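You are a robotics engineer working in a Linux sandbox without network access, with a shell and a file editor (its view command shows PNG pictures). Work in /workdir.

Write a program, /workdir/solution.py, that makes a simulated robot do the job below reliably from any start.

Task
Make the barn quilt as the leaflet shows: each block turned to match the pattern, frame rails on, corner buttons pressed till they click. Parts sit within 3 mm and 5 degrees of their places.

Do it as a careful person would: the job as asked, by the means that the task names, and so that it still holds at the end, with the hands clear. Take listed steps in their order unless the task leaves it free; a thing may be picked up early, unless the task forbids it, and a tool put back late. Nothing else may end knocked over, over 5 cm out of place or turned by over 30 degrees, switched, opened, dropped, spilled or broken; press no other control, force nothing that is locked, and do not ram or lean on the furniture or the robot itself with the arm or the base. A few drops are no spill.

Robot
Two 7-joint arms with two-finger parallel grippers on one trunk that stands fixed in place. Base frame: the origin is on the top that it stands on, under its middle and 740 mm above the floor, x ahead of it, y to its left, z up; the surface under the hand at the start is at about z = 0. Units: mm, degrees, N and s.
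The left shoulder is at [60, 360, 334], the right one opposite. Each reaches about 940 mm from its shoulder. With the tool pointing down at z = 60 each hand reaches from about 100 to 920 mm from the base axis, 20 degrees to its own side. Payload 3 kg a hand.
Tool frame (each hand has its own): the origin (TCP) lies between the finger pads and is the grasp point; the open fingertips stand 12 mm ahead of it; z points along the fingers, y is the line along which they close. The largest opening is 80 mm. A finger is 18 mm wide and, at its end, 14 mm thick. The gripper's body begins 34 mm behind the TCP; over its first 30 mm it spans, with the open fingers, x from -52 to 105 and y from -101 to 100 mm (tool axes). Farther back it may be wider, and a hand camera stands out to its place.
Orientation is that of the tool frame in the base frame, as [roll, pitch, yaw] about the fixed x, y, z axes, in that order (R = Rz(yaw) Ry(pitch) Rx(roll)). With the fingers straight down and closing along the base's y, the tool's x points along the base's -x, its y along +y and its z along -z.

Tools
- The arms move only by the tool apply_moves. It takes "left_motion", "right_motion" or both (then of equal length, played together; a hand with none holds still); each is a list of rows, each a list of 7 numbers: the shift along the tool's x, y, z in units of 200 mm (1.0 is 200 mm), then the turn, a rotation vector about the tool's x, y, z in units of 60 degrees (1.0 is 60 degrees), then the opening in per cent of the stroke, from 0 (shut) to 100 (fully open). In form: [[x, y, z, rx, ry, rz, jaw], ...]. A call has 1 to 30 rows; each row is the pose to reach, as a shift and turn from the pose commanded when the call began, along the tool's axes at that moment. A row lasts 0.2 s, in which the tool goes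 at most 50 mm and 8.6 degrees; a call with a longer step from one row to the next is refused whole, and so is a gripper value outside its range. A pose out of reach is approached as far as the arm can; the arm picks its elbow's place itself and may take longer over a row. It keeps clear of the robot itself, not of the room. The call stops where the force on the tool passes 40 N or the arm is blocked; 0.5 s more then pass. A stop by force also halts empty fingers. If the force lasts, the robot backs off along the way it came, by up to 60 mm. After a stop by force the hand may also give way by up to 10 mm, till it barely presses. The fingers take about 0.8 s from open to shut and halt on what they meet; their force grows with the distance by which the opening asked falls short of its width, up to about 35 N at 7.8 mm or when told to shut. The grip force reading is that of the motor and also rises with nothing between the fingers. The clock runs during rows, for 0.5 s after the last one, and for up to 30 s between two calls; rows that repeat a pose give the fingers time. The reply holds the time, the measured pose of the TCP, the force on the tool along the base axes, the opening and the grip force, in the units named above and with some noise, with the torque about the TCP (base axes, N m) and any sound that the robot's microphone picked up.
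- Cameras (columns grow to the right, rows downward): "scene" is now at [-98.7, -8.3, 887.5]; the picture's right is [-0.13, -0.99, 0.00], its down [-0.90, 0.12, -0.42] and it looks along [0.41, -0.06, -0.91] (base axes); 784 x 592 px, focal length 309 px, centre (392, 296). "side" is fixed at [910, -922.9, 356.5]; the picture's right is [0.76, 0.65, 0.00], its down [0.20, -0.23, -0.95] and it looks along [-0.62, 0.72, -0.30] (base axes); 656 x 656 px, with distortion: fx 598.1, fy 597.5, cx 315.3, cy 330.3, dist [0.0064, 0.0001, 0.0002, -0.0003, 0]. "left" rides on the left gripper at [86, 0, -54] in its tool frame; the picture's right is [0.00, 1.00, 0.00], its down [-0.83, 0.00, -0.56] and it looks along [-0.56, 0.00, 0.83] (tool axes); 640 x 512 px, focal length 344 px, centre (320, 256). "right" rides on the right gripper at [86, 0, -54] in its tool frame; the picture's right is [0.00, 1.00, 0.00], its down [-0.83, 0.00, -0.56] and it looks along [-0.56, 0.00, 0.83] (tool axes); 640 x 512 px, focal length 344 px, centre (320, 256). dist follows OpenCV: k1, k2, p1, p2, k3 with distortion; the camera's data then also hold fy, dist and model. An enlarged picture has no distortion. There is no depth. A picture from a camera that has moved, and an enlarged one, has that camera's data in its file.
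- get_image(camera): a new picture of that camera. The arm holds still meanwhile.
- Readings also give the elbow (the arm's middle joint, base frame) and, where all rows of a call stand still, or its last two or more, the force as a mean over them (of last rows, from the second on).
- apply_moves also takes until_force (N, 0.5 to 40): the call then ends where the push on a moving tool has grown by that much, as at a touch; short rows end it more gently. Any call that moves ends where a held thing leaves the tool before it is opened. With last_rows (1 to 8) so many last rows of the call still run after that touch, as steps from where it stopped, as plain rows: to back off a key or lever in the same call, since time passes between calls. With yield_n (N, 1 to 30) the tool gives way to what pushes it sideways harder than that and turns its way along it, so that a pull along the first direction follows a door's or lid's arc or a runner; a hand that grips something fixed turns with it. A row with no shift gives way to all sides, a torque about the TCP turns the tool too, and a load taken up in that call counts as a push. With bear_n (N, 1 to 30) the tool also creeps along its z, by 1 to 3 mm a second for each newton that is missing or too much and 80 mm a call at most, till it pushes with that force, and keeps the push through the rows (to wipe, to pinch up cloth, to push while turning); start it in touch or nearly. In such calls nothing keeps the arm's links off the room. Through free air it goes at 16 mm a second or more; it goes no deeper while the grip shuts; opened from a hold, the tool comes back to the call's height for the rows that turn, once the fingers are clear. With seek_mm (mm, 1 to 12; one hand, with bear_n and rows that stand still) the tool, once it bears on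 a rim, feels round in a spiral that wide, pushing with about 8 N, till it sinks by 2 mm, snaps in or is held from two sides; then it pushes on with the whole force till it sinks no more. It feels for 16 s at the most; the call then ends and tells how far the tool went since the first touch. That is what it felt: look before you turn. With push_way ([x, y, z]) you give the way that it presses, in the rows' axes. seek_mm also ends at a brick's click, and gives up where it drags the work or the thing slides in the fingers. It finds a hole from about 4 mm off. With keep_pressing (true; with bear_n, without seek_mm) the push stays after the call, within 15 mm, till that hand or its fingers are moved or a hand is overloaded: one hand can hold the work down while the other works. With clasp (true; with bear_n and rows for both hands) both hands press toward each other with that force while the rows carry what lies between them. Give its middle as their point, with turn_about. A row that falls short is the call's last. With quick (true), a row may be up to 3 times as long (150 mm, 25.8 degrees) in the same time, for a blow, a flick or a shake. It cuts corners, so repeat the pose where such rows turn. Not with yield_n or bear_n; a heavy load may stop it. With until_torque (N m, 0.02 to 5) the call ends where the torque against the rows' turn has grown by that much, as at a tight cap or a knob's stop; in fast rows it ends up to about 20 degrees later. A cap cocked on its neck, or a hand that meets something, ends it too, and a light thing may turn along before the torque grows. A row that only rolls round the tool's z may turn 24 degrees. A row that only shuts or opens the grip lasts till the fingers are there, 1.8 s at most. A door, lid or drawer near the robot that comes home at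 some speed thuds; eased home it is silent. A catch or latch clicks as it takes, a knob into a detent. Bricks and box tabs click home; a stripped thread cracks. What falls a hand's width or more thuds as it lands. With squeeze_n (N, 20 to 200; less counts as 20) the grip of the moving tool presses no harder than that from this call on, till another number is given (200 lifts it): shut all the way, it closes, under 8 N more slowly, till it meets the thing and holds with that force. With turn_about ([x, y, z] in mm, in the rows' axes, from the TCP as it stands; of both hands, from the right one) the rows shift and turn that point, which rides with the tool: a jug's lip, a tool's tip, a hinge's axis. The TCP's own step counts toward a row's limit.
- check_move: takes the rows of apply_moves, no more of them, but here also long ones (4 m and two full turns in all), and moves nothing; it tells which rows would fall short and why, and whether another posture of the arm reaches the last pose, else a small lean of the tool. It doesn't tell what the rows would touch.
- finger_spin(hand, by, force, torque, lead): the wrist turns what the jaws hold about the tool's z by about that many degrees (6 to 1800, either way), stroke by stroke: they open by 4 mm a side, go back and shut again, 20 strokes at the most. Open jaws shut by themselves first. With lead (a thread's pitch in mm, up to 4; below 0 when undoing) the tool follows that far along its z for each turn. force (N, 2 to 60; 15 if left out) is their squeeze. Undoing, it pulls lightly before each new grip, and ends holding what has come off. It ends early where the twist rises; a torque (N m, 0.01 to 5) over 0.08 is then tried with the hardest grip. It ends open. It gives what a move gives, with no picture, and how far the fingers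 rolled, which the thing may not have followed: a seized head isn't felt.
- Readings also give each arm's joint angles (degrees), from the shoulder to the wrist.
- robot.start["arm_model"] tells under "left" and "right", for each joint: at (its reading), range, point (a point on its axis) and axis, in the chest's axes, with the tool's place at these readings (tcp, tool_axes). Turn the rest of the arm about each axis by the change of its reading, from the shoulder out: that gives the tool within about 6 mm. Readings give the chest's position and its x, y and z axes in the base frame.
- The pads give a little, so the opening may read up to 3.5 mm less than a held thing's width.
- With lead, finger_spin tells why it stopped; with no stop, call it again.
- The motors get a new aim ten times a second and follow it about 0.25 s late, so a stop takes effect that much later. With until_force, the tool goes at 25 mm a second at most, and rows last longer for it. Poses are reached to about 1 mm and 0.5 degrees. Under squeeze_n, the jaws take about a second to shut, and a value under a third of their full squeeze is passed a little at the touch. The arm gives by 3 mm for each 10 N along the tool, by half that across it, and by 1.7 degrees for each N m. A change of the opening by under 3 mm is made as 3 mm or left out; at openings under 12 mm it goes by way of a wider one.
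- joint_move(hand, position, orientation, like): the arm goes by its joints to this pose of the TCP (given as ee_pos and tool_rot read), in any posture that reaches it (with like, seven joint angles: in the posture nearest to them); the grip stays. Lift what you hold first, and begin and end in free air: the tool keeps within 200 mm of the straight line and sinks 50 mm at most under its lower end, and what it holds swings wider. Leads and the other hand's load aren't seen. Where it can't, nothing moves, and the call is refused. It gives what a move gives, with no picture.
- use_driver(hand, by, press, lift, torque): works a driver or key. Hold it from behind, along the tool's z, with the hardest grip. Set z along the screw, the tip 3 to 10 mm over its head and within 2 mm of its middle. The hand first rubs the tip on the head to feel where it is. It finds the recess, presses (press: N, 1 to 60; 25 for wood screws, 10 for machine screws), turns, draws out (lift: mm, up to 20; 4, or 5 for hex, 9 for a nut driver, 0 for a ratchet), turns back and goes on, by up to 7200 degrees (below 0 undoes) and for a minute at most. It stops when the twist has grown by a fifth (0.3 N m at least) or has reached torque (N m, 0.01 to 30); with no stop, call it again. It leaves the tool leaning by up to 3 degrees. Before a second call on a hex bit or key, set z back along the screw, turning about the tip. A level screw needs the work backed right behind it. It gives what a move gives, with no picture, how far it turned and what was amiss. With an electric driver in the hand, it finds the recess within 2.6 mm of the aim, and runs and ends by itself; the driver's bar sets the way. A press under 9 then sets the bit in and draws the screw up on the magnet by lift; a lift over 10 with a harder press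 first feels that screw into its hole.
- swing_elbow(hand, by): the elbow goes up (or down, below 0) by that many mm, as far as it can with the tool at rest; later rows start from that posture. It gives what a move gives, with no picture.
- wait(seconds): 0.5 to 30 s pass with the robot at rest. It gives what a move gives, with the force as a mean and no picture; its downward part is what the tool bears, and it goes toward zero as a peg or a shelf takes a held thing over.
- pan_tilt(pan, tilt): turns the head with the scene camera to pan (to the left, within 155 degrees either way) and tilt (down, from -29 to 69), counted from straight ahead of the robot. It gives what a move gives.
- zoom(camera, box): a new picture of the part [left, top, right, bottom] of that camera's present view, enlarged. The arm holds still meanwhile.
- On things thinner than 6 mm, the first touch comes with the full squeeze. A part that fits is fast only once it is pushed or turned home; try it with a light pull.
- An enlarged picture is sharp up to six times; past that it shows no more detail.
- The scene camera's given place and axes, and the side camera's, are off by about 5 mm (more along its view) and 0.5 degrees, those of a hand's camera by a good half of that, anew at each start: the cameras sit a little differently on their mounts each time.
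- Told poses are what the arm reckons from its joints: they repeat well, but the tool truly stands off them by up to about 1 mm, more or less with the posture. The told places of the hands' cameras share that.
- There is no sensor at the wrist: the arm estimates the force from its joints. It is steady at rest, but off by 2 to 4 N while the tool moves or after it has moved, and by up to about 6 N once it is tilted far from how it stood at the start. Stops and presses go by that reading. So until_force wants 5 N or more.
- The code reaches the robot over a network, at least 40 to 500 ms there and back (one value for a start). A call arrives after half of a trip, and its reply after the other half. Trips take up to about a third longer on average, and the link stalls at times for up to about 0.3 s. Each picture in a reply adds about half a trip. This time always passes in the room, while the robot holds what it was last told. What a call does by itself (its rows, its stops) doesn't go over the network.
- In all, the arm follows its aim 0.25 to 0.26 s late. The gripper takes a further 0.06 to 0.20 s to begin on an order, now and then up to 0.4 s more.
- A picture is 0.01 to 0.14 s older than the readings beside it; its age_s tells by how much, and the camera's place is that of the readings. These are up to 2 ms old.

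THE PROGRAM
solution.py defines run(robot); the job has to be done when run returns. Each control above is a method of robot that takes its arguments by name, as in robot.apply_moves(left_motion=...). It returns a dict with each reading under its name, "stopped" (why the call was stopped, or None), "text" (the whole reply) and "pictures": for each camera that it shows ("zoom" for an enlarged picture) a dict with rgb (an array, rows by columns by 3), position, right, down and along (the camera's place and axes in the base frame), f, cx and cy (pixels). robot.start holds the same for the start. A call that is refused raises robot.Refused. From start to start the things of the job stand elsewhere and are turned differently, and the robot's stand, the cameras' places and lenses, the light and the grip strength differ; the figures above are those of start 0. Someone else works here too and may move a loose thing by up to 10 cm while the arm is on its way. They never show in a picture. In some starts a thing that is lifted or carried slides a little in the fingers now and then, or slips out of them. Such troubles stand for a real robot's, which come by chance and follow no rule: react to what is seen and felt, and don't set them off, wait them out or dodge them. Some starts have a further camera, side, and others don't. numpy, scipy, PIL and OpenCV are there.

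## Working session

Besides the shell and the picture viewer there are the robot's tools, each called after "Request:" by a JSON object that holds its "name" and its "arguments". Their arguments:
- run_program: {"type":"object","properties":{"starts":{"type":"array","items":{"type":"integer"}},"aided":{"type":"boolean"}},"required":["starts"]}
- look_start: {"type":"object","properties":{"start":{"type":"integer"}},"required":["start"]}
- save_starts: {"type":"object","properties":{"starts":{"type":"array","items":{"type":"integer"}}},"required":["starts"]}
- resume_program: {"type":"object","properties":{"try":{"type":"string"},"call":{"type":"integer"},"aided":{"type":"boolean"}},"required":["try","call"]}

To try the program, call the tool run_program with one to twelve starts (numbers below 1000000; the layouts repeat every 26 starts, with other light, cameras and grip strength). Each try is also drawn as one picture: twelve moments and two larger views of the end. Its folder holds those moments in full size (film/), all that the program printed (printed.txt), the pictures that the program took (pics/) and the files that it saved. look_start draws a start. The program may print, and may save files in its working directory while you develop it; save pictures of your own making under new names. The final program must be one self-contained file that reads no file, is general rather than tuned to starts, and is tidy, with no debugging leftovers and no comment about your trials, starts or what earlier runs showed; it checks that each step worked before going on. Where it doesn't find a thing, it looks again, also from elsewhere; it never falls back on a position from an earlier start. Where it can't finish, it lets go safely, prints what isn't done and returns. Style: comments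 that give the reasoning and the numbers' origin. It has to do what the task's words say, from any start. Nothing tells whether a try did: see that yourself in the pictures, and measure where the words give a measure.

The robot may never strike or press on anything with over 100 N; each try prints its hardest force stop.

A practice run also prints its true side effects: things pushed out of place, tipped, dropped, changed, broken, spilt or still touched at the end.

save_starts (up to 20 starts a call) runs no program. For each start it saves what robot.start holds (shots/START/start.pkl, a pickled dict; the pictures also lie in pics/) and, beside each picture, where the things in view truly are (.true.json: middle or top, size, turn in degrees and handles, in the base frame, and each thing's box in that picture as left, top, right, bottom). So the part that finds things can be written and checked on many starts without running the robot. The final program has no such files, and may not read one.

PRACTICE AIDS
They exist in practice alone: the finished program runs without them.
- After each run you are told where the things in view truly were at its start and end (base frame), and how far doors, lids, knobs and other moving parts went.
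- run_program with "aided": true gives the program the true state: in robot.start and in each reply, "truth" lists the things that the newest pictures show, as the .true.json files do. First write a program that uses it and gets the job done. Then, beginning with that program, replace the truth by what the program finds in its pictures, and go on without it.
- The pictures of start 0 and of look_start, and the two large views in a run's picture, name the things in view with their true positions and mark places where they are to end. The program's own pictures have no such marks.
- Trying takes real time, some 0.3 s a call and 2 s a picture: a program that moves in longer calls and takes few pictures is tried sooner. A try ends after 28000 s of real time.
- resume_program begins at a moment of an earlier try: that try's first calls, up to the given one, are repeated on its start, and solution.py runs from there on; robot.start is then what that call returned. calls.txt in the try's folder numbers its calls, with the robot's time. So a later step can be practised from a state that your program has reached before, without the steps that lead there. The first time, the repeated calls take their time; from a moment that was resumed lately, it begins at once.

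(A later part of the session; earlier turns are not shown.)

```bash
cd /workdir && cat > /tmp/a.py <<'E'
exec(open('/workdir/dev/real.py').read())
R=Run('010_start4');G=R.grips();print(G)
for g in G[-4:]:
    I=[i for i in R.pics(g)][:3];print(g,R.tool(g)[:3,3],R.reading(g)['right_width'])
    for i in I:
        print('  ',i,R.tool(i)[:3,3],[t for t in R.truth(i) if t['name'] in NAME and t['foot_top_z'][0]>20])
E
python /tmp/a.py; . dev/f.sh; f 010_start4 560 900 | head -70
```

```text
[41, 58, 85, 112, 137, 162, 197, 216, 241, 266, 291, 335, 374, 424, 463, 502, 545, 592, 618, 645, 679, 699, 730, 759, 787, 817, 846, 875]
787 [ 413.7 -232.7   30.4] 22.5
   790 [ 338.1 -158.3   80.1] [{'name': 'white corner button', 'centre': [338.0, -158.0, 65.0], 'size': [24.0, 24.0, 31.0], 'yaw': -121.0, 'tilt': 0, 'foot_top_z': [50.0, 81.0]}]
   793 [ 337.  -158.8   65.9] [{'name': 'white corner button', 'centre': [337.0, -158.0, 51.0], 'size': [24.0, 24.0, 31.0], 'yaw': -121.0, 'tilt': 0, 'foot_top_z': [36.0, 67.0]}]
   796 [ 337.6 -160.5   65.9] [{'name': 'white corner button', 'centre': [337.0, -160.0, 51.0], 'size': [24.0, 24.0, 31.0], 'yaw': -121.0, 'tilt': 0, 'foot_top_z': [35.0, 67.0]}]
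817 [ 413.8 -317.    29.4] 22.5
   821 [315.2  13.5  92.5] [{'name': 'white corner button', 'centre': [315.0, 13.0, 78.0], 'size': [24.0, 24.0, 31.0], 'yaw': 2.0, 'tilt': 0, 'foot_top_z': [63.0, 94.0]}]
   824 [315.4  13.2  64.5] [{'name': 'white corner button', 'centre': [315.0, 13.0, 50.0], 'size': [24.0, 24.0, 31.0], 'yaw': 2.0, 'tilt': 1, 'foot_top_z': [35.0, 66.0]}]
   836 [314.4  13.  134.7] []
846 [ 395.1 -381.4   30.6] 22.3
   850 [141.8  -9.5  90.7] []
   853 [141.5  -8.9  65.3] []
   864 [153.2  39.4 114.8] []
875 [ 470.3 -427.9   33.1] 22.1
   879 [ 164.3 -183.7   94.6] []
   888 [ 122.7 -147.8  176.1] []
   892 [ 191.  -137.   176.3] []
[561] held counts 82 90 121 [-0.1 -0.1  0.1 -0.3 -0.  -0.1]
[561] miss [1.2 0.6 0.3] grasp [-0.4  0.8 22.4] (0.54, array([237.4, -84.9,   1.3]), 7.40)
[563] down True 31.90 24.60 [0.5, 0.8, 2.3]
[566] held counts 80 81 121 [-0.1 -0.1  0.1 -0.3 -0.  -0.1]
[566] miss [2.9 0.9 0.6] grasp [-0.4  0.4 22.3] (0.65, array([239.7, -84.6,   0.4]), 7.51)
[569] held counts 79 79 121 [-0.1 -0.1  0.1 -0.3 -0.1 -0.1]
[569] miss [2.5 0.5 0.7] grasp [-0.3  0.6 22.2] (0.55, array([237.4, -84.9,   1.5]), 7.38)
[572] held counts 80 80 121 [-0.  -0.1  0.1 -0.2 -0.  -0. ]
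[572] miss [0.3 0.3 0.7] grasp [-0.3  0.7 22.1] (0.58, array([237.4, -84.8,   1.5]), 7.40)
[573] down True 32.24 24.97 [-1.5, 0.6, 2.8]
[574] 697 s: the red triangle block does not go into its place
[577] held counts 77 77 120 [-0.   0.  -0.1 -0.3  0.1 -0. ]
[581] 706 s: the right hand has set a red triangle block aside
[595] held counts 89 91 121 [ 0.1  0.1 -0.1  0.3  0.   0.1]
[595] miss [ 0.6  0.  13.5] grasp [-0.2 -0.3 22.5] (0.68, array([239.4, -84.7,   0.4]), 7.54)
[598] held counts 81 82 121 [ 0.   0.1 -0.1  0.2  0.   0. ]
[598] miss [0.3 0.1 0.3] grasp [ 0.  -0.3 22.5] (0.63, array([239.6, -84.6,   0.5]), 7.49)
[599] down False 24.58 24.38 [0.1, -0.2, 1.9]
[603] press 9 32.39 [-0.2, -0.2, 2.5] [
[607] share 1.0
[607] 739 s: a red triangle block is in place
[622] held counts 103 103 132 [-0.   0.2  0.2  0.3  0.  -0.1]
[622] miss [ 0.6  1.4 14.7] grasp [ 0.3 -1.  22.6] (0.89, array([239.8, -84.6,   0.1]), 7.51)
[625] held counts 103 103 132 [-0.   0.1  0.1  0.2  0.1 -0. ]
[625] miss [0.2 0.2 0.5] grasp [ 0.1 -0.7 22.2] (0.87, array([239.7, -84.3,   0.3]), 7.52)
[626] down False 25.64 25.72 [0.1, -0.2, 0.4]
[630] press 9 32.61 [0.0, -0.1, 1.1] [
[634] share 1.0
[634] 777 s: a red triangle block is in place
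[648] held counts 54 54 54 [-0.1  0.  -0.1  0.  -0.1 -0. ]
[648] miss [ 0.5  1.1 14.3] grasp [ 0.4  0.4 23.7] None
[651] held counts 54 54 54 [ 0.  -0.   0.2  0.  -0.3 -0. ]
[651] miss [0.5 1.1 0.1] grasp [ 0.5  0.3 23.7] (0.51, array([239.2, -84.4,   0.3]), 7.75)
[653] down True 32.00 24.21 [-0.4, 0.5, 1.1]
[656] held counts 52 52 54 [-0.   0.   0.   0.  -0.2 -0. ]
[656] miss [0.2 0.6 0.5] grasp [ 0.8  0.2 23.9] (0.50, array([239.3, -84.4,   0.2]), 7.69)
[658] down False 24.48 23.99 [-0.9, -1.2, 1.0]
[662] press 9 32.48 [-0.9, -0.1, 1.5] [
[666] share 1.0
[666] 816 s: a frame rail is in place
[683] held counts 62 62 62 [-0.1  0.  -0.1  0.   0.   0. ]
[687] 844 s: the right hand has set a frame rail aside
[703] held counts 75 75 81 [-0.   0.  -0.1  0.   0.1 -0. ]
[703] miss [ 0.3  1.2 16. ] grasp [ 0.5  0.3 20.4] None
[706] held counts 75 75 81 [-0. -0. -0. -0.  0. -0.]
[706] miss [0.6 1.  0.6] grasp [ 0.8  0.  20.3] (0.58, array([239.9, -84.9,   0.2]), 7.51)
[708] down True 30.65 24.67 [-0.7, 0.2, 0.3]
[711] held counts 74 74 80 [ 0.   0.   0.1  0.  -0.1 -0. ]
[711] miss [0.2 0.3 0.8] grasp [ 0.8  0.3 20.4] (0.57, array([240.1, -84.9,   0.1]), 7.53)
[712] down False 24.73 24.65 [-1.1, 0.1, 0.1]
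[716] press 9 32.62 [-1.2, -0.6, 2.7] [
[720] share 1.0
[720] 888 s: a frame rail is in place
[734] held counts 55 55 55 [ 0.1 -0.  -0.1 -0.   0.2  0. ]
[734] miss [ 0.1  0.4 15.1] grasp [-0.  -0.2 23.9] None
[737] held counts 52 52 55 [ 0.   0.   0.   0.   0.1 -0. ]
[737] miss [0.4 0.6 0.5] grasp [-0.4 -0.1 23.9] (0.56, array([239.4, -85. ,   0.2]), 7.16)
[739] down False 24.00 24.00 [-0.6, -1.0, 1.6]
[743] press 9 32.56 [-0.4, -0.3, 2.9] [
[747] share 1.0
[747] 926 s: a frame rail is in place
[763] held counts 49 49 49 [ 1.7  0.  -0.2  0.   0.2  0. ]
[763] miss [ 0.8  0.9 13.5] grasp [16.1 -0.1 22.9] None
[766] held counts 49 49 49 [ 1.7  0.  -0.1  0.   0.2  0. ]
[766] miss [0.4 0.9 0.3] grasp [15.9  0.2 23. ] (0.51, array([239.4, -83.7,   0.1]), 7.48)
[768] down False 23.73 23.56 [-0.7, 0.2, 1.7]
[772] press 9 32.30 [-1.0, -1.1, 1.7] [
[776] share 1.0
[776] 970 s: a frame rail is in place
[790] held counts 18 18 18 [ 0.1  0.1 -0.3 -0.4  0.2 -0. ]
```

```bash
cd /workdir && cat > dev/t_held.py <<'E'
exec(open('/workdir/dev/real.py').read())
np.set_printoptions(legacy='1.25',precision=1)
def cases(R,h='right'):
    G=R.grips(h)
    for g in G:
        tool=R.tool(g,h);w=R.reading(g)[h+'_width']
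        if 24.5<w<27: continue
        ts=[t for i in R.pics(0,g)[::-1][:4] for t in R.truth(i) if t['name'] in NAME and t['foot_top_z'][0]<3 and np.hypot(*(np.array(t['centre'][:2])-tool[:2,3]))<(60 if 'rail' in t['name'] else 20)]
        if not ts: continue
        t=ts[0];k=NAME[t['name']]
        I=[]
        for i in R.pics(g):
            if abs(R.reading(i)[h+'_width']-w)>1.5 or R.L[i][1]['camera']!=h: break
            I.append(i)
        if not I: continue
        hd=heading(tool);T=flat(*t['centre'][:2],hd+(wrap(t['yaw']-hd,180)*0 if k is not RAIL else 0))
        L=inverse(flat(*tool[:2,3],hd))@T;L[1,3]=0
        if k is not RAIL: L[0,3]=L[0,3]
        T=flat(*tool[:2,3],hd)@L
        if k.patch is not None:
            v=R.view(I[0]);U=R.tool(I[0],h)@inverse(tool)@T
            T=T@max(QUARTERS,key=lambda Q:np.nan_to_num((v.labels_at(apply(U@Q,k.top))==k.top_colours).mean()))
        yield g,k,inverse(T)@tool,I
class FR:
    pass
def run_held(R,i,k,grasp,h='right'):
    H=Handler.__new__(Handler);rig=FR();v=R.view(i);rig.look=lambda hand:v;rig.tool=lambda hand:R.tool(i,h);rig.width=lambda hand:R.reading(i)[h+'_width'];H.rig=rig
    H.holding=Plan(h,Part(k,np.eye(4)),2*k.half[1],grasp,0,0,0,0);H.map=FR();H.map.hide_fixtures=lambda v:0;H.map.track_board=lambda v:None
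    v.hide=lambda p:0
    out=io.StringIO()
    with contextlib.redirect_stdout(out): H.measure_held()
    del v.hide
    return H.holding.grasp,out.getvalue().strip(),v
import io,contextlib
if __name__=='__main__':
  for name in sys.argv[1:]:
    R=Run(name);R.calib();E={k:[] for k in STEPS}
    for g,k,grasp,I in cases(R):
        for i in I:
            new,txt,v=run_held(R,i,k,grasp);U=R.tool(i)@inverse(new);c=apply(U,np.array([[0,0,k.height/2]]))[0]
            t=[t for t in R.truth(i) if NAME.get(t['name']) is k and np.linalg.norm(c-t['centre'])<15]
            e=(c-t[0]['centre']) if t else None
            if t: E[k].append([*(e@turn(2,heading(R.tool(i)))[:3,:3]),lean_of(U)-t[0]['tilt']])
            moved=step_of(new@inverse(grasp))*[1,1,1,57,57,57]
            if os.environ.get('V') or e is None or np.abs(e).max()>1.5 or abs(lean_of(U)-t[0]['tilt'])>2: print(name,g,i,k.name[:6],txt[:70],'moved',moved,'err',e,round(lean_of(U),1),t and t[0]['tilt'])
            grasp=new
    for k in STEPS:
        if E[k]: print('  ',k.name,len(E[k]),np.mean(E[k],0),np.std(E[k],0))
E
python dev/t_held.py 010_start0 010_start4 010_start2 010_start9
```

```text
010_start0 77 80 yellow held counts 77 79 86 [ 0.1 -0.  -0.2  0.   0.1 -0.1] moved [ 1.1  0.1  3.3 -0.  -0.2  0. ] err [-1.1 -0.8  2.3] 0.1 2
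010_start0 77 83 yellow held counts 75 87 86 [ 0.8 -0.1 -0.9  0.1 -2.2  0. ] moved [-0.4  0.4  0.2 -0.1  0.1  0. ] err [-0.8 -1.   1.8] 0.0 2
010_start0 206 209 blue s held counts 82 98 82 [-0.3 -0.  -0.3 -0.1  0.7  0. ] moved [ 0.2 -0.5  0.1  0.1 -0.9 -0.2] err [ 0.6 -1.5  0.3] 0.7 1
010_start0 538 541 corner held counts 30 30 31 [-0.7  0.   0.6 -0.  -0.4 -0. ] moved [ 1.1  0.3 -0.8  0.   0.   0. ] err [-1.8 -0.1  0.3] 0.3 0
010_start0 538 544 corner held counts 31 31 31 [-0.2 -0.   0.2  0.  -0.2 -0. ] moved [ 0.6  0.1 -0.4 -0.   0.   0. ] err [-2.1  0.1  0.9] 0.2 0
   yellow block 2 [-1.3  0.2  2.  -1.9] [0.  0.2 0.3 0. ]
   blue striped block 10 [-0.2 -0.6  0.4  0.1] [0.5 0.6 0.4 0.5]
   red triangle block 9 [ 0.2 -0.3  0.2  0.2] [0.7 0.6 0.3 0.4]
   frame rail 8 [-0.1 -0.2  0.2  0.1] [0.6 0.4 0.4 0.4]
   corner button 4 [-1.5 -0.2  0.2 -0.3] [0.5 0.1 0.4 0.5]
   yellow block 2 [ 0.4 -0.6  0.4  0.4] [0.1 0.3 0.2 0.2]
   blue striped block 10 [ 0.  -0.2  0.5  0.2] [0.6 0.5 0.4 0.4]
   red triangle block 61 [ 0.5 -0.1  0.3  0.1] [0.3 0.4 0.3 0.4]
   frame rail 11 [-0.1 -0.1  0.1  0.1] [0.5 0.6 0.4 0.3]
   corner button 5 [-1.1 -0.5  1.1  0.3] [0.2 0.2 0.1 0.6]
010_start2 359 364 red tr held counts 22 57 122 [ 0.   1.2 -1.5  9.1  0.3 -0.2] moved [-0.3 -1.1  2.1 -9.1 -0.3  0.1] err [ 0.4 -0.1  2.2] 9.2 1
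010_start2 359 367 red tr held counts 54 61 127 [-0.1 -0.7 -1.4 -4.9  0.  -0. ] moved [-0.  -0.1 -0.1  0.   0.  -0. ] err [0.6 0.5 2.4] 7.4 1
010_start2 489 493 frame  held counts 50 51 53 [-0.4  0.2 -1.7  0.   2.2  0.1] moved [ 0.3  0.3 -0.3 -0.  -0.1  0.2] err [ 1.2 -0.7  1.9] 0.4 2
   yellow block 2 [ 0.3 -0.1  0.7  0.2] [0.2 0.3 0.1 0. ]
   blue striped block 9 [ 0.3 -0.5  0.   0.3] [0.6 0.5 0.5 0.4]
   red triangle block 8 [ 0.2 -0.1  0.8  2. ] [0.6 0.6 0.9 3.1]
   frame rail 9 [-0.1 -0.5  0.2  0. ] [0.4 0.6 0.7 0.6]
010_start9 59 62 yellow held counts 56 71 85 [ 0.  -0.1  1.3 -0.2 -3.2  0. ] moved [ 0.6  0.3 -2.5  0.2  3.3 -0.2] err [-0.6  0.8  2.1] 3.2 0
010_start9 59 65 yellow held counts 77 85 83 [-0.6 -0.   0.8 -0.   2.6 -0. ] moved [-0.6 -0.3  2.5 -0.1 -0.3  0.1] err [-0.1 -0.2 -0.3] 0.4 3
   yellow block 2 [-0.4 -0.   0.9  0.3] [0.5 0.2 1.2 2.9]
   blue striped block 9 [-0.2  0.1  0.2  0.3] [0.4 0.4 0.4 0.5]
```

```bash
cd /workdir && cat > /tmp/a.py <<'E'
import sys;sys.argv=sys.argv[:1]
exec(open('/workdir/dev/t_held.py').read().split("if __name__")[0])
ims=[]
for name,want in (('010_start2',[364]),('010_start0',[80,541,544]),('010_start4',[793,824])):
    R=Run(name);R.calib()
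    for g,k,grasp,I in cases(R):
        for i in I:
            if i>max(want) or g<min(want)-30: continue
            new,txt,v=run_held(R,i,k,grasp);grasp=new
            if i in want:
                U=R.tool(i)@inverse(new);im=edges_pic(v,U,k.pieces);c=np.int32(v.pixels(v.local(apply(U,np.array([[0,0,k.height/2]]))))[0]);r=150 if not k.round else 85
                im=cv2.copyMakeBorder(im,200,200,200,200,0)[c[1]+200-r:c[1]+200+r,c[0]+200-r:c[0]+200+r];ims.append(cv2.resize(im,(510,510),interpolation=cv2.INTER_CUBIC))
sheet(ims,3,'/tmp/o.png')
E
python /tmp/a.py
```

```text
(no output)
```

View /tmp/o.png

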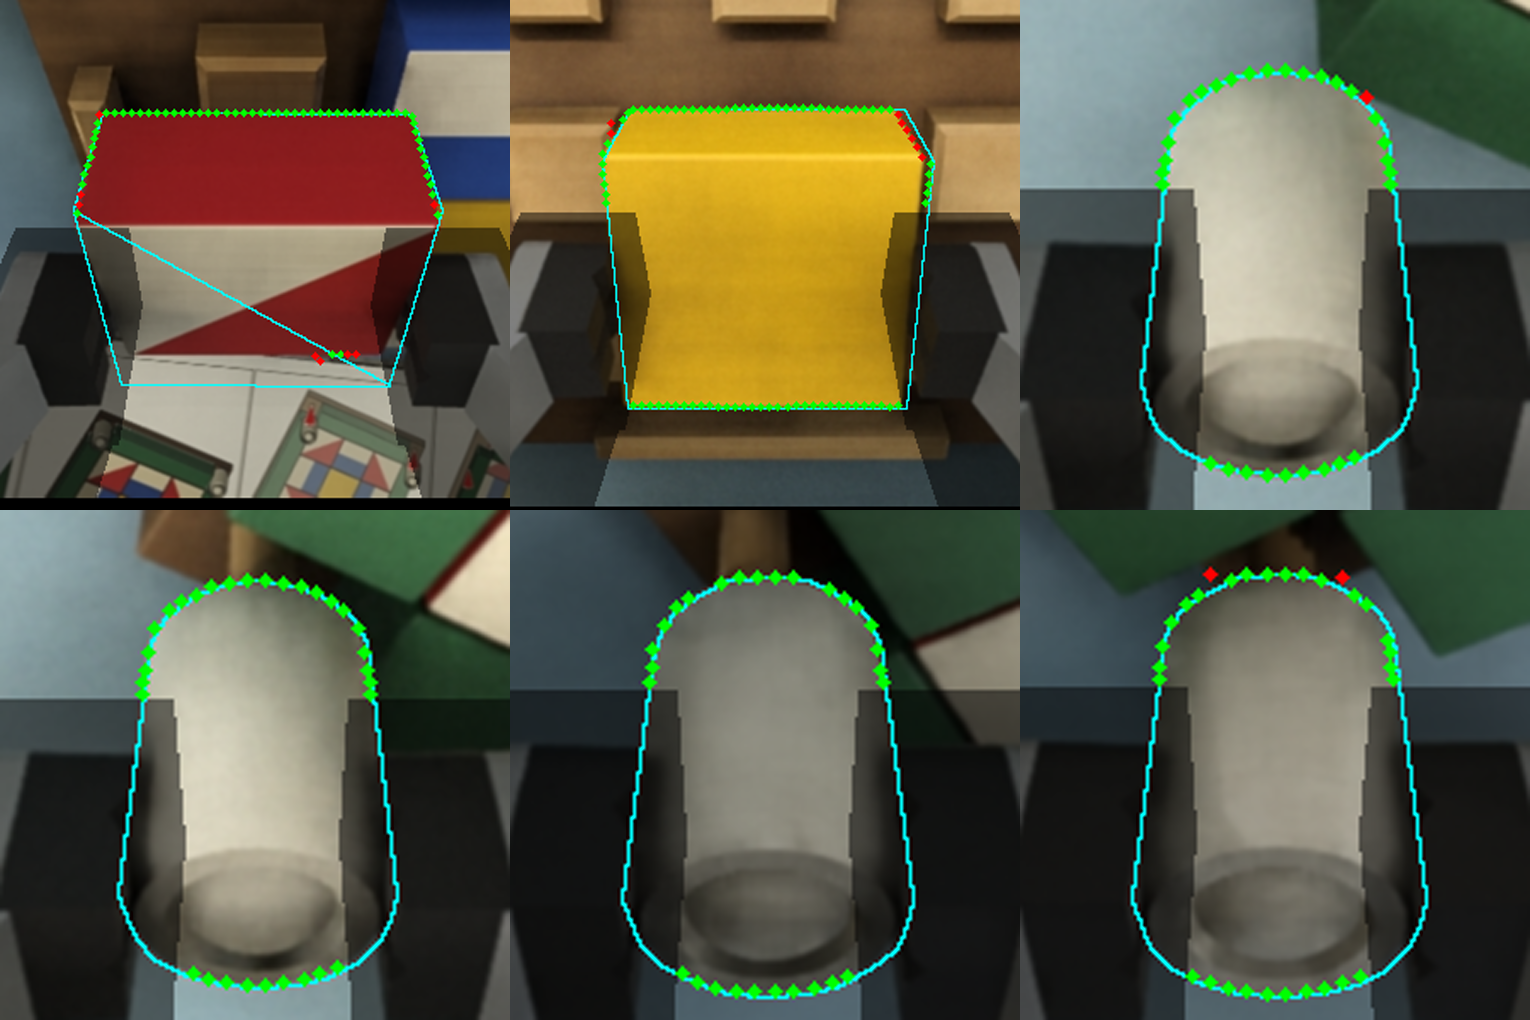

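```bash
cd /workdir && cat > /tmp/a.py <<'E'
exec(open('/workdir/dev/real.py').read())
ims=[];C=[]
for name in ('010_start0','010_start4'):
    R=Run(name);R.calib()
    for i in R.pics():
        if R.L[i][1]['camera']!='right': continue
        p=R.pic(i) if 0 else None;cam=R.L[i][2]['pictures']['right']
        for t in R.truth(i) or []:
            if 'button' in t['name'] and t['tilt']<1 and t['foot_top_z'][0]<14:
                d=np.array(t['centre'])-cam['position'];el=np.degrees(np.arcsin(-d[2]/np.linalg.norm(d)))
                if np.linalg.norm(d)<190: C.append((name,i,t['centre'],round(np.linalg.norm(d)),round(el),t['foot_top_z']))
    for c in sorted([c for c in C if c[0]==name],key=lambda c:c[4]+c[3]/8)[:6]:
        v=R.view(c[1]);u=np.int32(v.pixels(v.local(np.array(c[2]))));r=70
        im=cv2.copyMakeBorder(R.pic(c[1])['rgb'][:,:,::-1],200,200,200,200,0)[u[1]+200-r:u[1]+200+r,u[0]+200-r:u[0]+200+r];ims.append(cv2.resize(im,(380,380),interpolation=cv2.INTER_CUBIC));print(c)
print(len(C));sheet(ims,4,'/tmp/o.png')
E
python /tmp/a.py
```

```text
('010_start0', 319, [525.0, -229.0, 16.0], 168, 25, [0.0, 31.0])Traceback (most recent call last):
  File "/tmp/a.py", line 14, in <module>
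    im=cv2.copyMakeBorder(R.pic(c[1])['rgb'][:,:,::-1],200,200,200,200,0)[u[1]+200-r:u[1]+200+r,u[0]+200-r:u[0]+200+r];ims.append(cv2.resize(im,(380,380),interpolation=cv2.INTER_CUBIC));print(c)
                                                                                                                                  ~~~~~~~~~~^^^^^^^^^^^^^^^^^^^^^^^^^^^^^^^^^^^^^^^^^^^^
cv2.error: OpenCV(4.12.0) /io/opencv/modules/imgproc/src/resize.cpp:4208: error: (-215:Assertion failed) !ssize.empty() in function 'resize'
```

```bash
cd /workdir && sed -i 's/if np.linalg.norm(d)<190: C.append/L=d@np.c_[cam["right"],cam["down"],cam["along"]];u=344*L[:2]\/L[2]\n                if np.linalg.norm(d)<190 and L[2]>0 and abs(u[0])<260 and abs(u[1])<200: C.append/' /tmp/a.py && python /tmp/a.py
```

```text
('010_start0', 508, [577.0, -311.0, 16.0], 167, 36, [0.0, 31.0])
('010_start0', 481, [577.0, -311.0, 16.0], 165, 37, [0.0, 31.0])
('010_start0', 481, [525.0, -229.0, 16.0], 131, 49, [0.0, 31.0])
('010_start0', 535, [577.0, -311.0, 16.0], 131, 49, [0.0, 31.0])
('010_start0', 283, [525.0, -229.0, 16.0], 105, 62, [0.0, 31.0])
('010_start0', 280, [525.0, -229.0, 16.0], 120, 64, [0.0, 31.0])
('010_start4', 784, [413.0, -232.0, 16.0], 131, 48, [0.0, 31.0])
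('010_start4', 814, [413.0, -317.0, 16.0], 131, 48, [0.0, 31.0])
('010_start4', 784, [413.0, -317.0, 16.0], 106, 66, [0.0, 31.0])
('010_start4', 807, [338.0, -160.0, 28.0], 182, 61, [12.0, 43.0])
('010_start4', 836, [315.0, 14.0, 28.0], 183, 61, [12.0, 43.0])
('010_start4', 780, [413.0, -232.0, 16.0], 188, 63, [0.0, 31.0])
20
```

View /tmp/o.png

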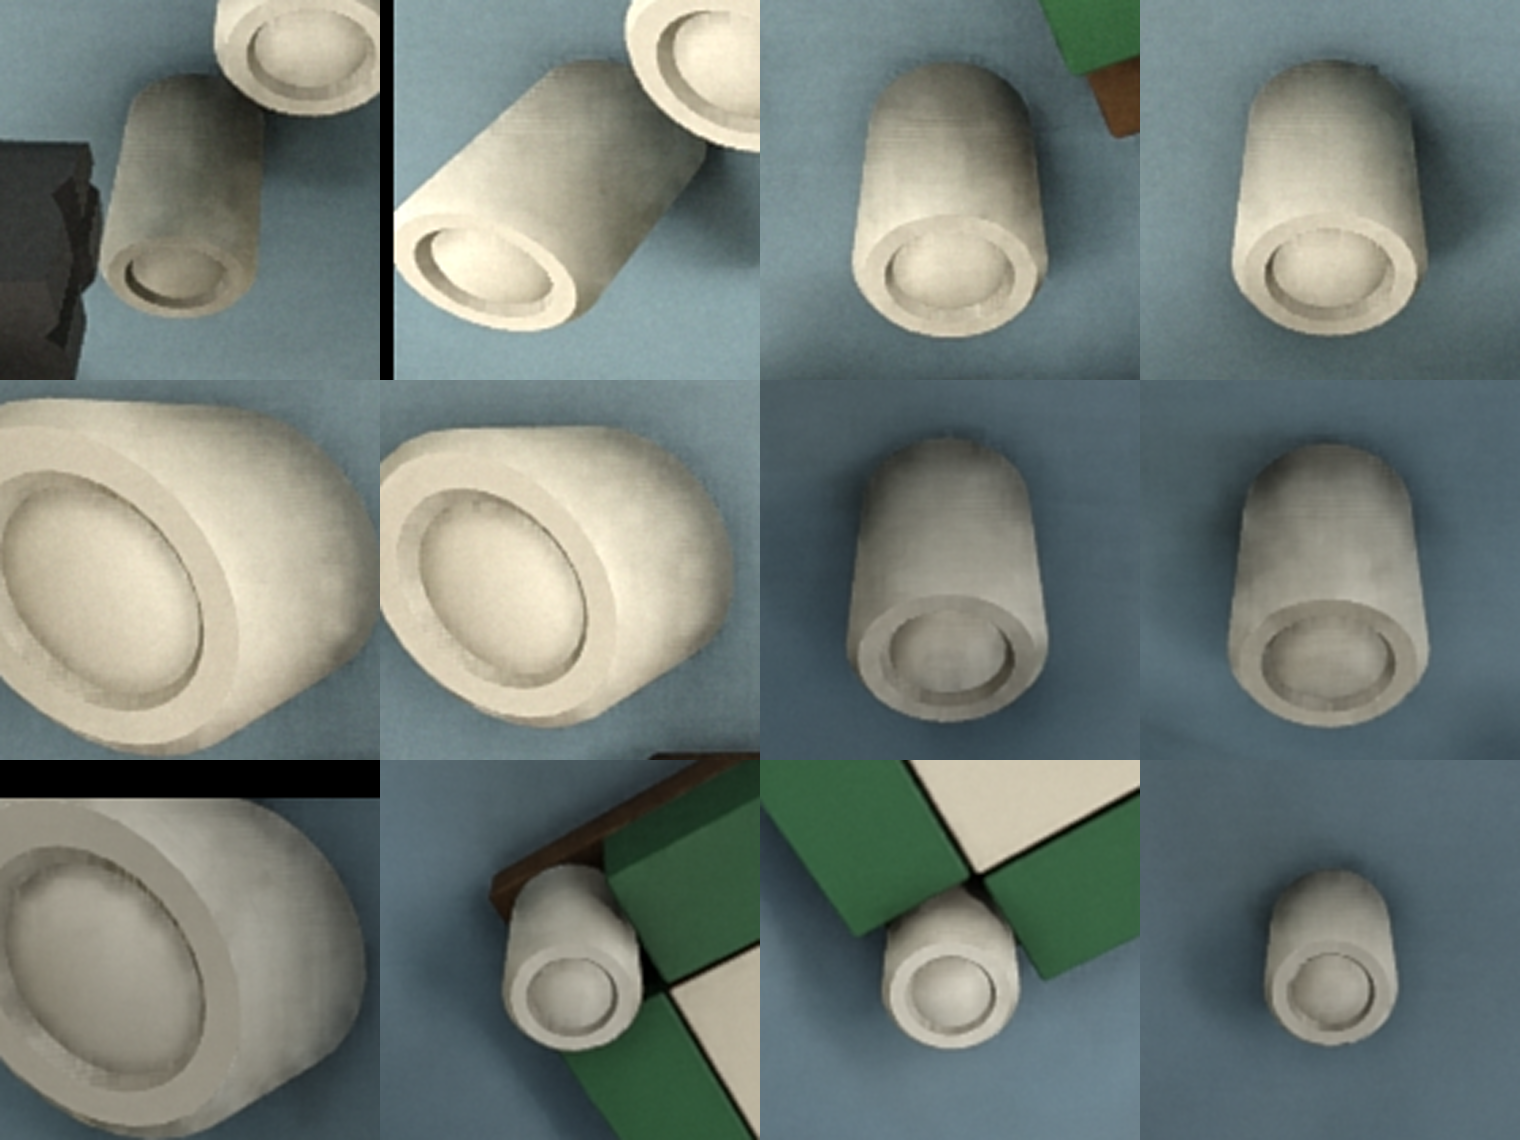

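```bash
cd /workdir && cat > /tmp/a.py <<'E'
import sys;sys.argv=sys.argv[:1]
exec(open('/workdir/dev/t_held.py').read().split("if __name__")[0])
np.set_printoptions(precision=2)
D=[];H=[]
for name in ('010_start0','010_start4'):
    R=Run(name);R.calib()
    for i in R.pics():
        if R.L[i][1]['camera']!='right': continue
        cam=R.L[i][2]['pictures']['right']
        for t in R.truth(i) or []:
            if 'button' in t['name'] and t['tilt']<2:
                d=np.array(t['centre'])-cam['position'];L=d@np.c_[cam["right"],cam["down"],cam["along"]];u=344*L[:2]/L[2]
                if np.linalg.norm(d)<200 and L[2]>0 and abs(u[0])<260 and abs(u[1])<200 and (t['foot_top_z'][0]<1 or t['foot_top_z'][0]>20): (D if t['foot_top_z'][0]<1 else H).append((R.view(i),flat(*t['centre'][:2],0,(sum(t['foot_top_z'])-31)/2)))
print(len(D),len(H))
for r,cb,ct in itertools.product((12,12.2,12.4),(1.9,1.0),(.8,)):
    P=[(np.r_[circle(r,cb,29),circle(r-cb,0),circle(r-ct,31)],WHITE)]
    for S in (D,H):
        E=[]
        for v,T in S:
            f=Fit([v],T,P,doubt([5,5,5],[.1,.1,.1]),(2.5,1.5,1));s=T[:3,3]-v.T[:3,3];s/=np.linalg.norm(s);e=f.T[:3,3]-T[:3,3];m=Edges(v,f.T,P,1).misfit(f.T)[0];h=s*[1,1,0]/np.hypot(*s[:2])
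            E.append([e@s,e@h,e[2],np.median(np.abs(m))])
        print(r,cb,ct,'table' if S is D else 'held ',np.median(E,0),np.std(E,0),end=' | ')
    print()
E
python /tmp/a.py
```

```text
15 9
12 1.9 0.8 table [-0.35 -0.31  0.48  0.21] [0.97 0.96 0.62 0.07] | 12 1.9 0.8 held  [-1.42 -1.3   0.75  0.07] [0.55 0.5  0.42 0.06] | 
12 1.0 0.8 table [ 0.19 -0.01  0.09  0.25] [0.76 0.73 0.6  0.08] | 12 1.0 0.8 held  [-0.23 -0.23  0.36  0.13] [0.8  0.73 0.43 0.05] | 
12.2 1.9 0.8 table [ 1.    0.37 -0.7   0.25] [1.14 0.88 0.94 0.06] | 12.2 1.9 0.8 held  [-0.66 -0.51  0.31  0.08] [0.76 0.53 0.66 0.09] | 
12.2 1.0 0.8 table [ 1.63  0.7  -1.29  0.2 ] [0.86 0.66 0.86 0.07] | 12.2 1.0 0.8 held  [ 0.57  0.43 -0.11  0.08] [0.53 0.56 0.25 0.03] | 
12.4 1.9 0.8 table [ 2.35  1.05 -2.03  0.29] [1.41 0.95 1.31 0.08] | 12.4 1.9 0.8 held  [ 0.08  0.23 -0.12  0.16] [1.06 0.67 0.92 0.11] | 
12.4 1.0 0.8 table [ 3.13  1.67 -2.55  0.2 ] [1.09 0.72 1.22 0.08] | 12.4 1.0 0.8 held  [ 1.48  1.19 -0.8   0.09] [0.48 0.46 0.35 0.06] | 
```

```bash
cd /workdir && . dev/f.sh; f 010_start4 789 960 | head -40; python dev/calls.py 010_start4 846-884 | cut -c1-230
```

```text
[790] held counts 18 18 18 [ 0.1  0.1 -0.3 -0.4  0.2 -0. ]
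[790] miss [ 0.6  0.5 14.6] grasp [-0.   0.3 30.5] None
[793] held counts 18 18 18 [ 0.   0.1 -0.2 -0.6  0.3 -0. ]
[793] miss [0.5 1.7 0.3] grasp [-0.3 -0.2 30.5] (0.54, array([239.7, -84.6,   0.2]), 7.45)
[796] held counts 18 18 18 [ 0.   0.1 -0.1 -0.3  0.2 -0. ]
[796] miss [0.1 0.5 0. ] grasp [-0.2 -0.2 30.7] (0.54, array([239.6, -84.4,   0.2]), 7.48)
[797] down False 14.31 14.30 [-1.7, -0.2, 1.0]
[801] press 15 44.90 [-1.5, 0.0, 7.7] [
[802] press 25 43.90 [-3.4, -0.7, 9.9] ['heard: snap', 
[803] press 36 43.91 [-3.6, -1.0, 11.7] [
[807] share 1.0
[807] 1011 s: a corner button is in place
[821] held counts 18 18 18 [-0.  -0.  -0.  -0.2  0.4  0. ]
[821] miss [ 0.3  0.6 27.5] grasp [ 0.   0.2 30.1] None
[824] held counts 17 17 18 [-0. -0. -0. -0.  0.  0.]
[824] miss [0.6 0.8 0.7] grasp [ 0.   0.3 30.1] None
[826] down False 15.08 14.88 [0.0, 0.7, 0.6]
[830] press 15 44.93 [0.3, 0.3, 1.4] [
[831] press 25 44.0 [-1.2, -1.8, 3.3] ['heard: snap', 
[832] press 36 43.9 [-1.6, -2.6, 5.4] [
[836] share 1.0
[836] 1054 s: a corner button is in place
[850] held counts 13 14 14 [ 0.7  0.4 -1.  -0.1  0.2  0. ]
[850] miss [ 0.4  0.6 25.7] grasp [-0.1 -0.1 30.1] None
[853] held counts 12 13 14 [ 0.6  0.4 -0.9  0.  -0.  -0. ]
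[853] miss [0.4 0.4 0.2] grasp [-0.2 -0.2 30.2] None
[854] down False 14.53 14.83 [-0.3, -0.2, 1.4]
[858] press 15 44.81 [-0.9, -0.7, 2.3] [
[859] press 25 43.6 [0.1, -1.1, 1.2] ['heard: snap', 
[860] press 36 43.53 [-1.7, -2.5, 8.2] [
[864] share 1.0
[864] 1096 s: a corner button is in place
[879] held counts 5 8 14 [-1.1 -1.9  7.5 -3.8  2.2 -0. ]
[879] miss [ 1.4  5.2 34.6] grasp [ 0.5  1.4 25.8] (0.83, array([239.8, -83.6,   0.3]), 7.55)
[880] 1126 s: something lies on the board
[896] socket 0.54 1.22 54.19
[896] stray corner button (array([ 168.9, -197.5,    7. ]), 54.19, -100.96)
[902] REFUSED joint_move it found no way there; nothing moved
[903] 1164 s: the left arm did not come to its posture
[904] 1168 s: the left arm did not come to its posture
846 apply r 1 1065.9 [395.1, -381.4, 30.6] [-180    0 -149] [  -3   14    0 -164    0  178   10] w 22.3 F [-0.1, 0.5, 0.3] 
847 apply r 22 1070.9 [330.9, -139.8, 92.0] [179   0 -82] [  18    0   20 -164    0  165  -13] w 22.3 F [-0.2, -1.0, 0.9] 
848 apply r 16 1074.7 [141.5, -9.5, 90.8] [179   0 -22] [  36    2   39 -162   -7  164  -30] w 22.3 F [-0.3, -0.1, -1.1] 
850 get_image right
851 apply r 7 1078.1 [141.4, -8.8, 65.2] [-179    0  -22] [  40    9   29 -161  -24  169  -17] w 22.3 F [-0.5, 0.0, 0.8] 
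853 get_image right
854 apply r 14 1082.8 [141.7, -8.8, 44.7] [179   0 -22] [  47   14   21 -159  -34  170  -10] w 22.3 F [-0.3, -0.2, 1.4] 
855 apply r 1 1083.8 [141.6, -8.8, 44.8] [179   0 -22] [  47   14   21 -159  -34  170  -10] w 34.2 F [-0.6, -0.2, 1.7] 
856 apply r 1 1084.7 [141.6, -9.0, 64.7] [179   0 -22] [  40    9   30 -161  -24  168  -18] w 34.2 F [-1.0, 0.2, 0.9] 
857 apply r 1 1085.9 [141.7, -9.1, 64.8] [179   0 -22] [  40    9   30 -161  -24  168  -18] w 0.0 F [-0.8, 0.0, 0.7] 
858 apply r 15 1088.7 [142.3, -8.1, 56.9] [179   0 -22] [  42   11   26 -160  -29  169  -14] w 0.0 F [-0.9, -0.7, 2.3] stopped in row 11 (right hand): the force on the tool changed by as much as was asked; the commanded pose now l
859 apply r 12 1090.5 [141.6, -8.9, 55.6] [-180    0  -22] [  43   11   25 -160  -30  169  -13] w 0.0 F [0.1, -1.1, 1.2] heard: snap | stopped in row 6 (right hand): the force on the tool changed by as much as was asked; the comma
860 apply r 15 1093.0 [141.7, -8.6, 55.6] [-179    0  -22] [  43   11   25 -160  -31  169  -13] w 0.0 F [-1.7, -2.5, 8.2] stopped in row 10 (right hand): the force on the tool changed by as much as was asked; the commanded pose no
861 apply r 1 1093.8 [141.9, -8.7, 64.5] [179   0 -22] [  40    9   30 -161  -25  168  -17] w 0.0 F [-1.2, -1.0, 1.2] 
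862 apply r 3 1095.0 [153.5, 39.7, 115.3] [179   0 -22] [  33    4   42 -154   -7  156  -30] w 0.0 F [-0.7, 0.3, 0.7] 
864 get_image right
865 joint r [  28    5    9 -148  -19  143  -11] 1101.2 [390.0, -126.0, 110.6] [174 -12 -69] [  26    5   11 -148  -19  143  -10] w 0.0 F [0.5, -0.4, 1.2] 
866 joint r [  22    7  -23 -143  -30  130    7] 1103.1 [468.1, -428.0, 132.5] [-179  -30 -120] [  19    7  -20 -143  -31  130    8] w 0.0 F [-0.2, 0.3, 0.4] 
868 get_image right
869 apply r 1 1107.8 [468.1, -427.3, 133.1] [-179  -30 -120] [  19    7  -20 -143  -31  130    8] w 44.1 F [0.4, -0.8, 0.8] 
870 apply r 2 1109.5 [468.9, -429.0, 62.8] [ 179  -29 -120] [  18   18  -19 -141  -31  140   11] w 44.1 F [0.4, -1.0, 1.9] 
872 get_image right
873 check_move every row is in reach
874 apply r 8 1113.1 [470.1, -428.1, 32.3] [-180  -30 -120] [  20   24  -21 -140  -30  143   12] w 44.1 F [-0.3, 0.0, 0.7] 
875 apply r 1 1114.8 [470.3, -427.9, 33.1] [-179  -30 -120] [  20   24  -21 -140  -30  143   12] w 22.1 F [0.1, 0.2, 0.6] 
876 apply r 22 1119.8 [305.5, -206.3, 95.3] [ 179  -29 -115] [  39    1   -1 -157  -16  130   32] w 21.8 F [-0.1, 0.3, 1.0] 
877 apply r 12 1122.8 [164.1, -183.8, 94.7] [-179  -30 -112] [  51   -8   10 -170   -2  132   40] w 21.8 F [-0.2, -0.2, 1.3] 
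879 get_image right
880 apply r 9 1126.5 [164.8, -180.9, 66.9] [-179  -26 -112] [  50   -2   11 -171   -4  142   42] w 21.8 F [-0.3, 0.7, 0.1] stopped in row 9 (right hand): the force on the tool changed by as much as was asked; the commanded pose no
881 apply r 17 1128.3 [164.7, -181.2, 66.6] [-179  -26 -112] [  50   -2   11 -172   -4  143   42] w 21.8 F [-0.7, 0.1, 2.7] stopped in row 2 (right hand): the force on the tool changed by as much as was asked; the commanded pose n
882 apply r 1 1129.3 [164.7, -181.2, 66.5] [-179  -26 -112] [  50   -2   11 -172   -4  143   42] w 33.8 F [-0.9, 0.2, 0.9] 
883 apply r 1 1130.0 [164.5, -180.5, 96.2] [-179  -26 -112] [  51  -11   11 -172    0  136   39] w 33.8 F [-1.2, 1.1, 0.2] 
884 apply r 1 1131.4 [164.6, -180.9, 96.2] [-179  -26 -112] [  51  -11   11 -172    0  136   39] w 29.8 F [-1.0, 0.4, -0.1] 
```

```bash
cd /workdir && cat > /tmp/a.py <<'E'
exec(open('/workdir/dev/real.py').read())
R=Run('010_start4')
for i in (880,881):
    n,kw,r=R.L[i];print({k:v for k,v in kw.items() if 'motion' not in k},np.array(kw['right_motion'])[:4]*[200,200,200,60,60,60,1]);print([l for l in r['text'].split('\n') if not l.startswith(('left','right','chest','head','time_s'))])
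print([t for t in R.truth(879) if 'button' in t['name'] or 'q'==t['name'][0]])
R=Run('010_start9')
for i,(n,kw,r) in enumerate(R.L):
    if isinstance(r,dict) and r.get('stopped') and 'until_force' not in kw: print(i,r['stopped'])
E
python /tmp/a.py; python dev/show.py 010_start4 1 879 888
```

```text
{'until_force': 8} [[-2.18  0.08  3.04 -0.   -0.5   0.02  0.  ]
 [-4.36  0.17  6.08 -0.   -1.    0.03  0.  ]
 [-6.54  0.25  9.12 -0.01 -1.5   0.05  0.  ]
 [-8.72  0.34 12.16 -0.01 -2.    0.07  0.  ]]
["stopped in row 9 (right hand): the force on the tool changed by as much as was asked; the commanded pose now lies on the row's line, as far along as the tool got"]
{'until_force': 7} [[-1.08  0.01  2.16  0.    0.    0.    0.  ]
 [-2.16  0.02  4.31  0.    0.    0.    0.  ]
 [-3.24  0.03  6.47  0.    0.    0.    0.  ]
 [-4.32  0.05  8.62  0.    0.    0.    0.  ]]
["stopped in row 2 (right hand): the force on the tool changed by as much as was asked; the commanded pose now lies on the row's line, as far along as the tool got"]
[{'name': 'quilt backing board', 'centre': [239.0, -84.0, 14.0], 'size': [200.0, 200.0, 28.0], 'yaw': -82.0, 'tilt': 0, 'foot_top_z': [0.0, 28.0]}, {'name': 'white corner button', 'centre': [338.0, -159.0, 28.0], 'size': [24.0, 24.0, 31.0], 'yaw': -122.0, 'tilt': 0, 'foot_top_z': [12.0, 43.0]}, {'name': 'white corner button', 'centre': [314.0, 14.0, 28.0], 'size': [24.0, 24.0, 31.0], 'yaw': 2.0, 'tilt': 0, 'foot_top_z': [12.0, 43.0]}]
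258 stopped (left hand): the arm was blocked; the commanded pose is now the measured one
271 stopped (left hand): the force on the tool passed its limit at 40 N (the readings are from after the stop); the commanded pose is now the measured one
```

View /tmp/o.png

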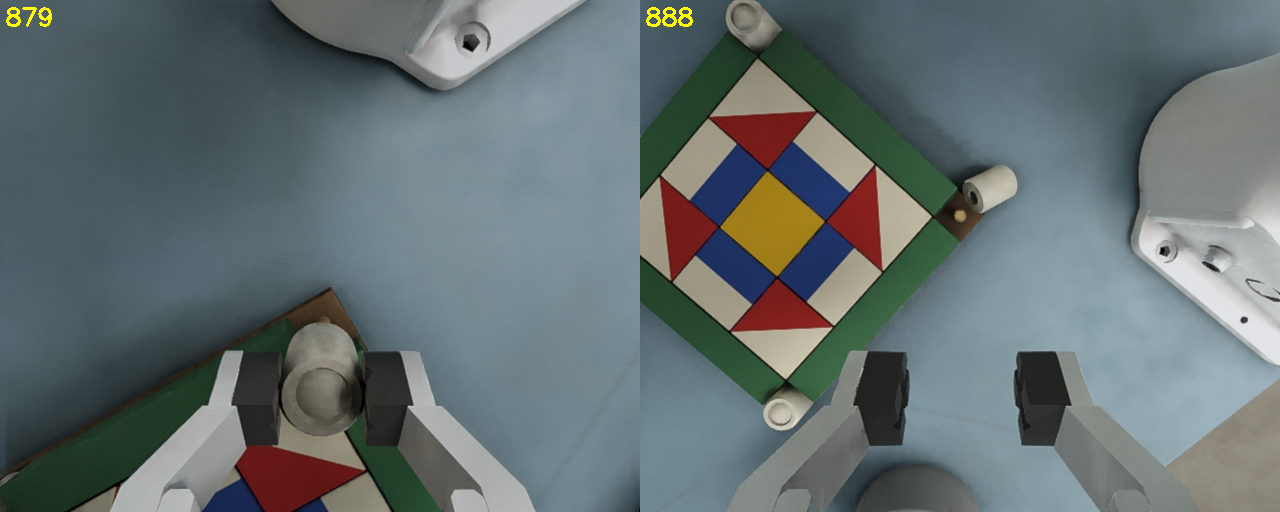

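```bash
cd /workdir && python - <<'E'
exec(open('/workdir/dev/sub.py').read())
sub('b_kit.py',"# Rounded edges are taken as chamfers: 0.5 mm on blocks and rails, 2 mm on buttons.","# Rounded edges are taken as chamfers: 0.5 mm on blocks and rails, about 1 mm on buttons.")
sub('b_kit.py',"circle(half[0] - 1.9, 0), circle(half[0] - 0.8, height)]","circle(half[0] - 1.2, 0), circle(half[0] - 0.8, height)]")
sub('b_kit.py',"circle(half[0], 2, height - 2)","circle(half[0], 1.2, height - 2)")
sub('b_kit.py',"WHITE, (12.0, 12.0), 31.0","WHITE, (12.1, 12.1), 31.0")
E
cat > dev/t_loose.py <<'E'
exec(open('/workdir/dev/real.py').read())
np.set_printoptions(legacy='1.25',precision=1)
for name in sys.argv[1:]:
    R=Run(name);R.calib();E={k:[] for k in STEPS};t0=time.time();n=0;missed=[];false=[];known={}
    for i in R.pics():
        for t in R.truth(i) or []: pass
        if R.L[i][1]['camera']!='right' or R.reading(i)['right_grip_force']>8 or R.reading(i)['right_width']<5: continue
        n+=1
        if n%int(os.environ.get('EVERY',1)): continue
        v=R.view(i);M=Map(room_of(int(name[9:])%26));M.board=R.board_at(i);M.hide_fixtures(v)
        try: M.track_board(v)
        except Setback as e: print(i,e)
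        P=M.observe(v,SIGHT);tr=[t for t in R.truth(i) if t['name'] in NAME and t['foot_top_z'][0]<2]
        for p in P:
            c=[t for t in tr if NAME[t['name']] is p.kind and gap(p.T,shift(*t['centre']))<40]
            if not c: false.append((i,p.kind.name[:4],np.int32(p.T[:2,3]).tolist(),round(p.blur,2)));continue
            e=[*(p.T[:2,3]-c[0]['centre'][:2]),wrap(yaw_of(p.T)-c[0]['yaw'],90) if not p.kind.round else 0];E[p.kind].append(e)
            if np.abs(e).max()>2.2: print('  off',i,p.kind.name,np.array(e),round(p.blur,2))
        for t in tr:
            k=NAME[t['name']];T=flat(*t['centre'][:2],t['yaw'])
            if gap(T,v.T)<SIGHT-30 and (v.labels_at(apply(T,k.top))!=UNSEEN).mean()>.8 and not any(p.kind is k and gap(p.T,T)<40 for p in P): missed.append((i,k.name[:4],t['centre'][:2]))
    print(name,n,round(time.time()-t0),'s',{k.name[:4]:(len(E[k]),np.mean(E[k],0),np.std(E[k],0)) for k in STEPS if E[k]},'\n  missed',missed,'\n  false',false)
E
(python dev/t_loose.py 010_start0 010_start9 > /tmp/1.txt 2>&1 & python dev/t_loose.py 010_start2 010_start4 > /tmp/2.txt 2>&1; wait); cut -c1-900 /tmp/1.txt /tmp/2.txt
```

```text
010_start0 48 6 s {'yell': (2, array([ 0.2, -0.5, -0.3]), array([0.2, 0.1, 0. ])), 'blue': (13, array([ 0. , -0.6, -0.3]), array([0.3, 0.5, 0.4])), 'red ': (20, array([-0. , -0.6, -0.1]), array([0.5, 0.5, 0.3])), 'fram': (13, array([-0.4, -0.3, -0. ]), array([0.2, 0.4, 0.3])), 'corn': (7, array([ 0. , -0.7,  0. ]), array([0.3, 0.6, 0. ]))} 
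  missed [] 
  false [(26, 'corn', [529, -292], 0.96), (34, 'corn', [529, -292], 0.88), (373, 'corn', [530, -290], 0.86), (373, 'corn', [673, -358], 0.94), (481, 'corn', [529, -291], 0.4), (508, 'corn', [529, -291], 0.41), (563, 'corn', [673, -357], 0.46), (595, 'corn', [672, -358], 0.66), (599, 'corn', [673, -358], 0.46), (633, 'corn', [672, -358], 0.65), (637, 'corn', [672, -358], 0.46), (647, 'corn', [673, -358], 0.76), (650, 'corn', [673, -358], 0.77), (653, 'corn', [672, -358], 0.76), (656, 'corn', [673, -358], 0.65), (660, 'corn', [673, -358], 0.46), (694, 'corn', [673, -358], 0.65), (698, 'corn', [673, -358], 0.46), (731, 'corn', [673, -358], 0.65), (735, 'corn', [673, -358], 0.46)]
  off 26 blue striped block [-1.6  2.5  0.3] 1.09
  off 35 frame rail [8.3 5.9 0.8] 0.93
  off 39 corner button [-3.9  1.2  0. ] 0.72
010_start9 19 2 s {'yell': (2, array([-0.2, -0.1, -0.4]), array([0. , 0.2, 0. ])), 'blue': (16, array([-0.1,  0.1, -0.5]), array([0.7, 0.7, 0.4])), 'red ': (7, array([ 0.2, -0.6, -0.4]), array([0.7, 0.9, 0.1])), 'fram': (3, array([2.4, 2.1, 0.2]), array([4.2, 2.9, 0.4])), 'corn': (6, array([-0.9, -0.4,  0. ]), array([1.4, 1.3, 0. ]))} 
  missed [] 
  false [(29, 'corn', [603, -306], 1.11), (158, 'corn', [603, -302], 0.78), (158, 'corn', [676, -245], 0.94)]
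  off 596 frame rail [-2.8 -5.3 -0.5] 0.35
  off 604 frame rail [-3.1 -5.3 -0.5] 0.35
  off 613 frame rail [-3.1 -5.6 -0.5] 0.35
  off 621 frame rail [-2.8 -5.2 -0.5] 0.35
  off 629 frame rail [-2.8 -5.4 -0.5] 0.35
  off 638 frame rail [-2.9 -5.4 -0.5] 0.35
  off 647 frame rail [-3.2 -5.7 -0.4] 0.35
  off 655 frame rail [-2.8 -4.9 -0.5] 0.35
  off 663 frame rail [-3.3 -5.7 -0.5] 0.35
  off 672 frame rail [-2.6 -4.6 -0.5] 0.35
  off 680 frame rail [-2.8 -5.2 -0.5] 0.35
  off 688 frame rail [-3.  -5.5 -0.5] 0.35
  off 697 frame rail [-2.8 -4.9 -0.5] 0.35
  off 705 frame rail [-3.3 -5.9 -0.5] 0.35
  off 713 frame rail [-3.1 -5.4 -0.5] 0.35
010_start2 80 14 s {'yell': (2, array([0.6, 1. , 0.2]), array([0., 0., 0.])), 'blue': (24, array([ 0.4,  0.8, -0.3]), array([0.3, 0.3, 0.3])), 'red ': (41, array([ 0.3,  0.5, -0.2]), array([0.4, 0.5, 0.1])), 'fram': (52, array([-0.4, -1.5, -0.3]), array([1.7, 2.5, 0.3])), 'corn': (3, array([ 0.5, -0.1,  0. ]), array([0.9, 0.5, 0. ]))} 
  missed [(432, 'fram', [263.0, -374.0])] 
  false [(447, 'corn', [377, -449], 0.84), (485, 'corn', [377, -449], 0.37)]
  off 25 yellow block [0.1 2.5 0.4] 1.07
  off 25 blue striped block [-1.2  2.4  0.9] 1.12
  off 28 red triangle block [-0.5  3.   0.7] 1.16
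010_start4 46 6 s {'yell': (3, array([0.1, 1. , 0.4]), array([0.2, 1.1, 0. ])), 'blue': (14, array([-0. ,  1. ,  0.1]), array([0.6, 0.7, 0.4])), 'red ': (31, array([ 0.8,  0.5, -0. ]), array([0.6, 0.7, 0.4])), 'fram': (8, array([ 0.5, -0.3,  0.2]), array([0.2, 0.2, 0.2])), 'corn': (10, array([0.8, 0.2, 0. ]), array([0.2, 0.2, 0. ]))} 
  missed [(676, 'fram', [241.0, -329.0])] 
  false [(692, 'corn', [469, -427], 0.68), (814, 'corn', [395, -380], 0.36), (843, 'corn', [395, -380], 0.39), (843, 'corn', [469, -428], 0.52), (872, 'corn', [469, -427], 0.45), (888, 'corn', [163, -215], 0.76), (892, 'corn', [164, -214], 0.76), (896, 'corn', [165, -215], 0.76), (896, 'corn', [139, 2], 0.94)]
```

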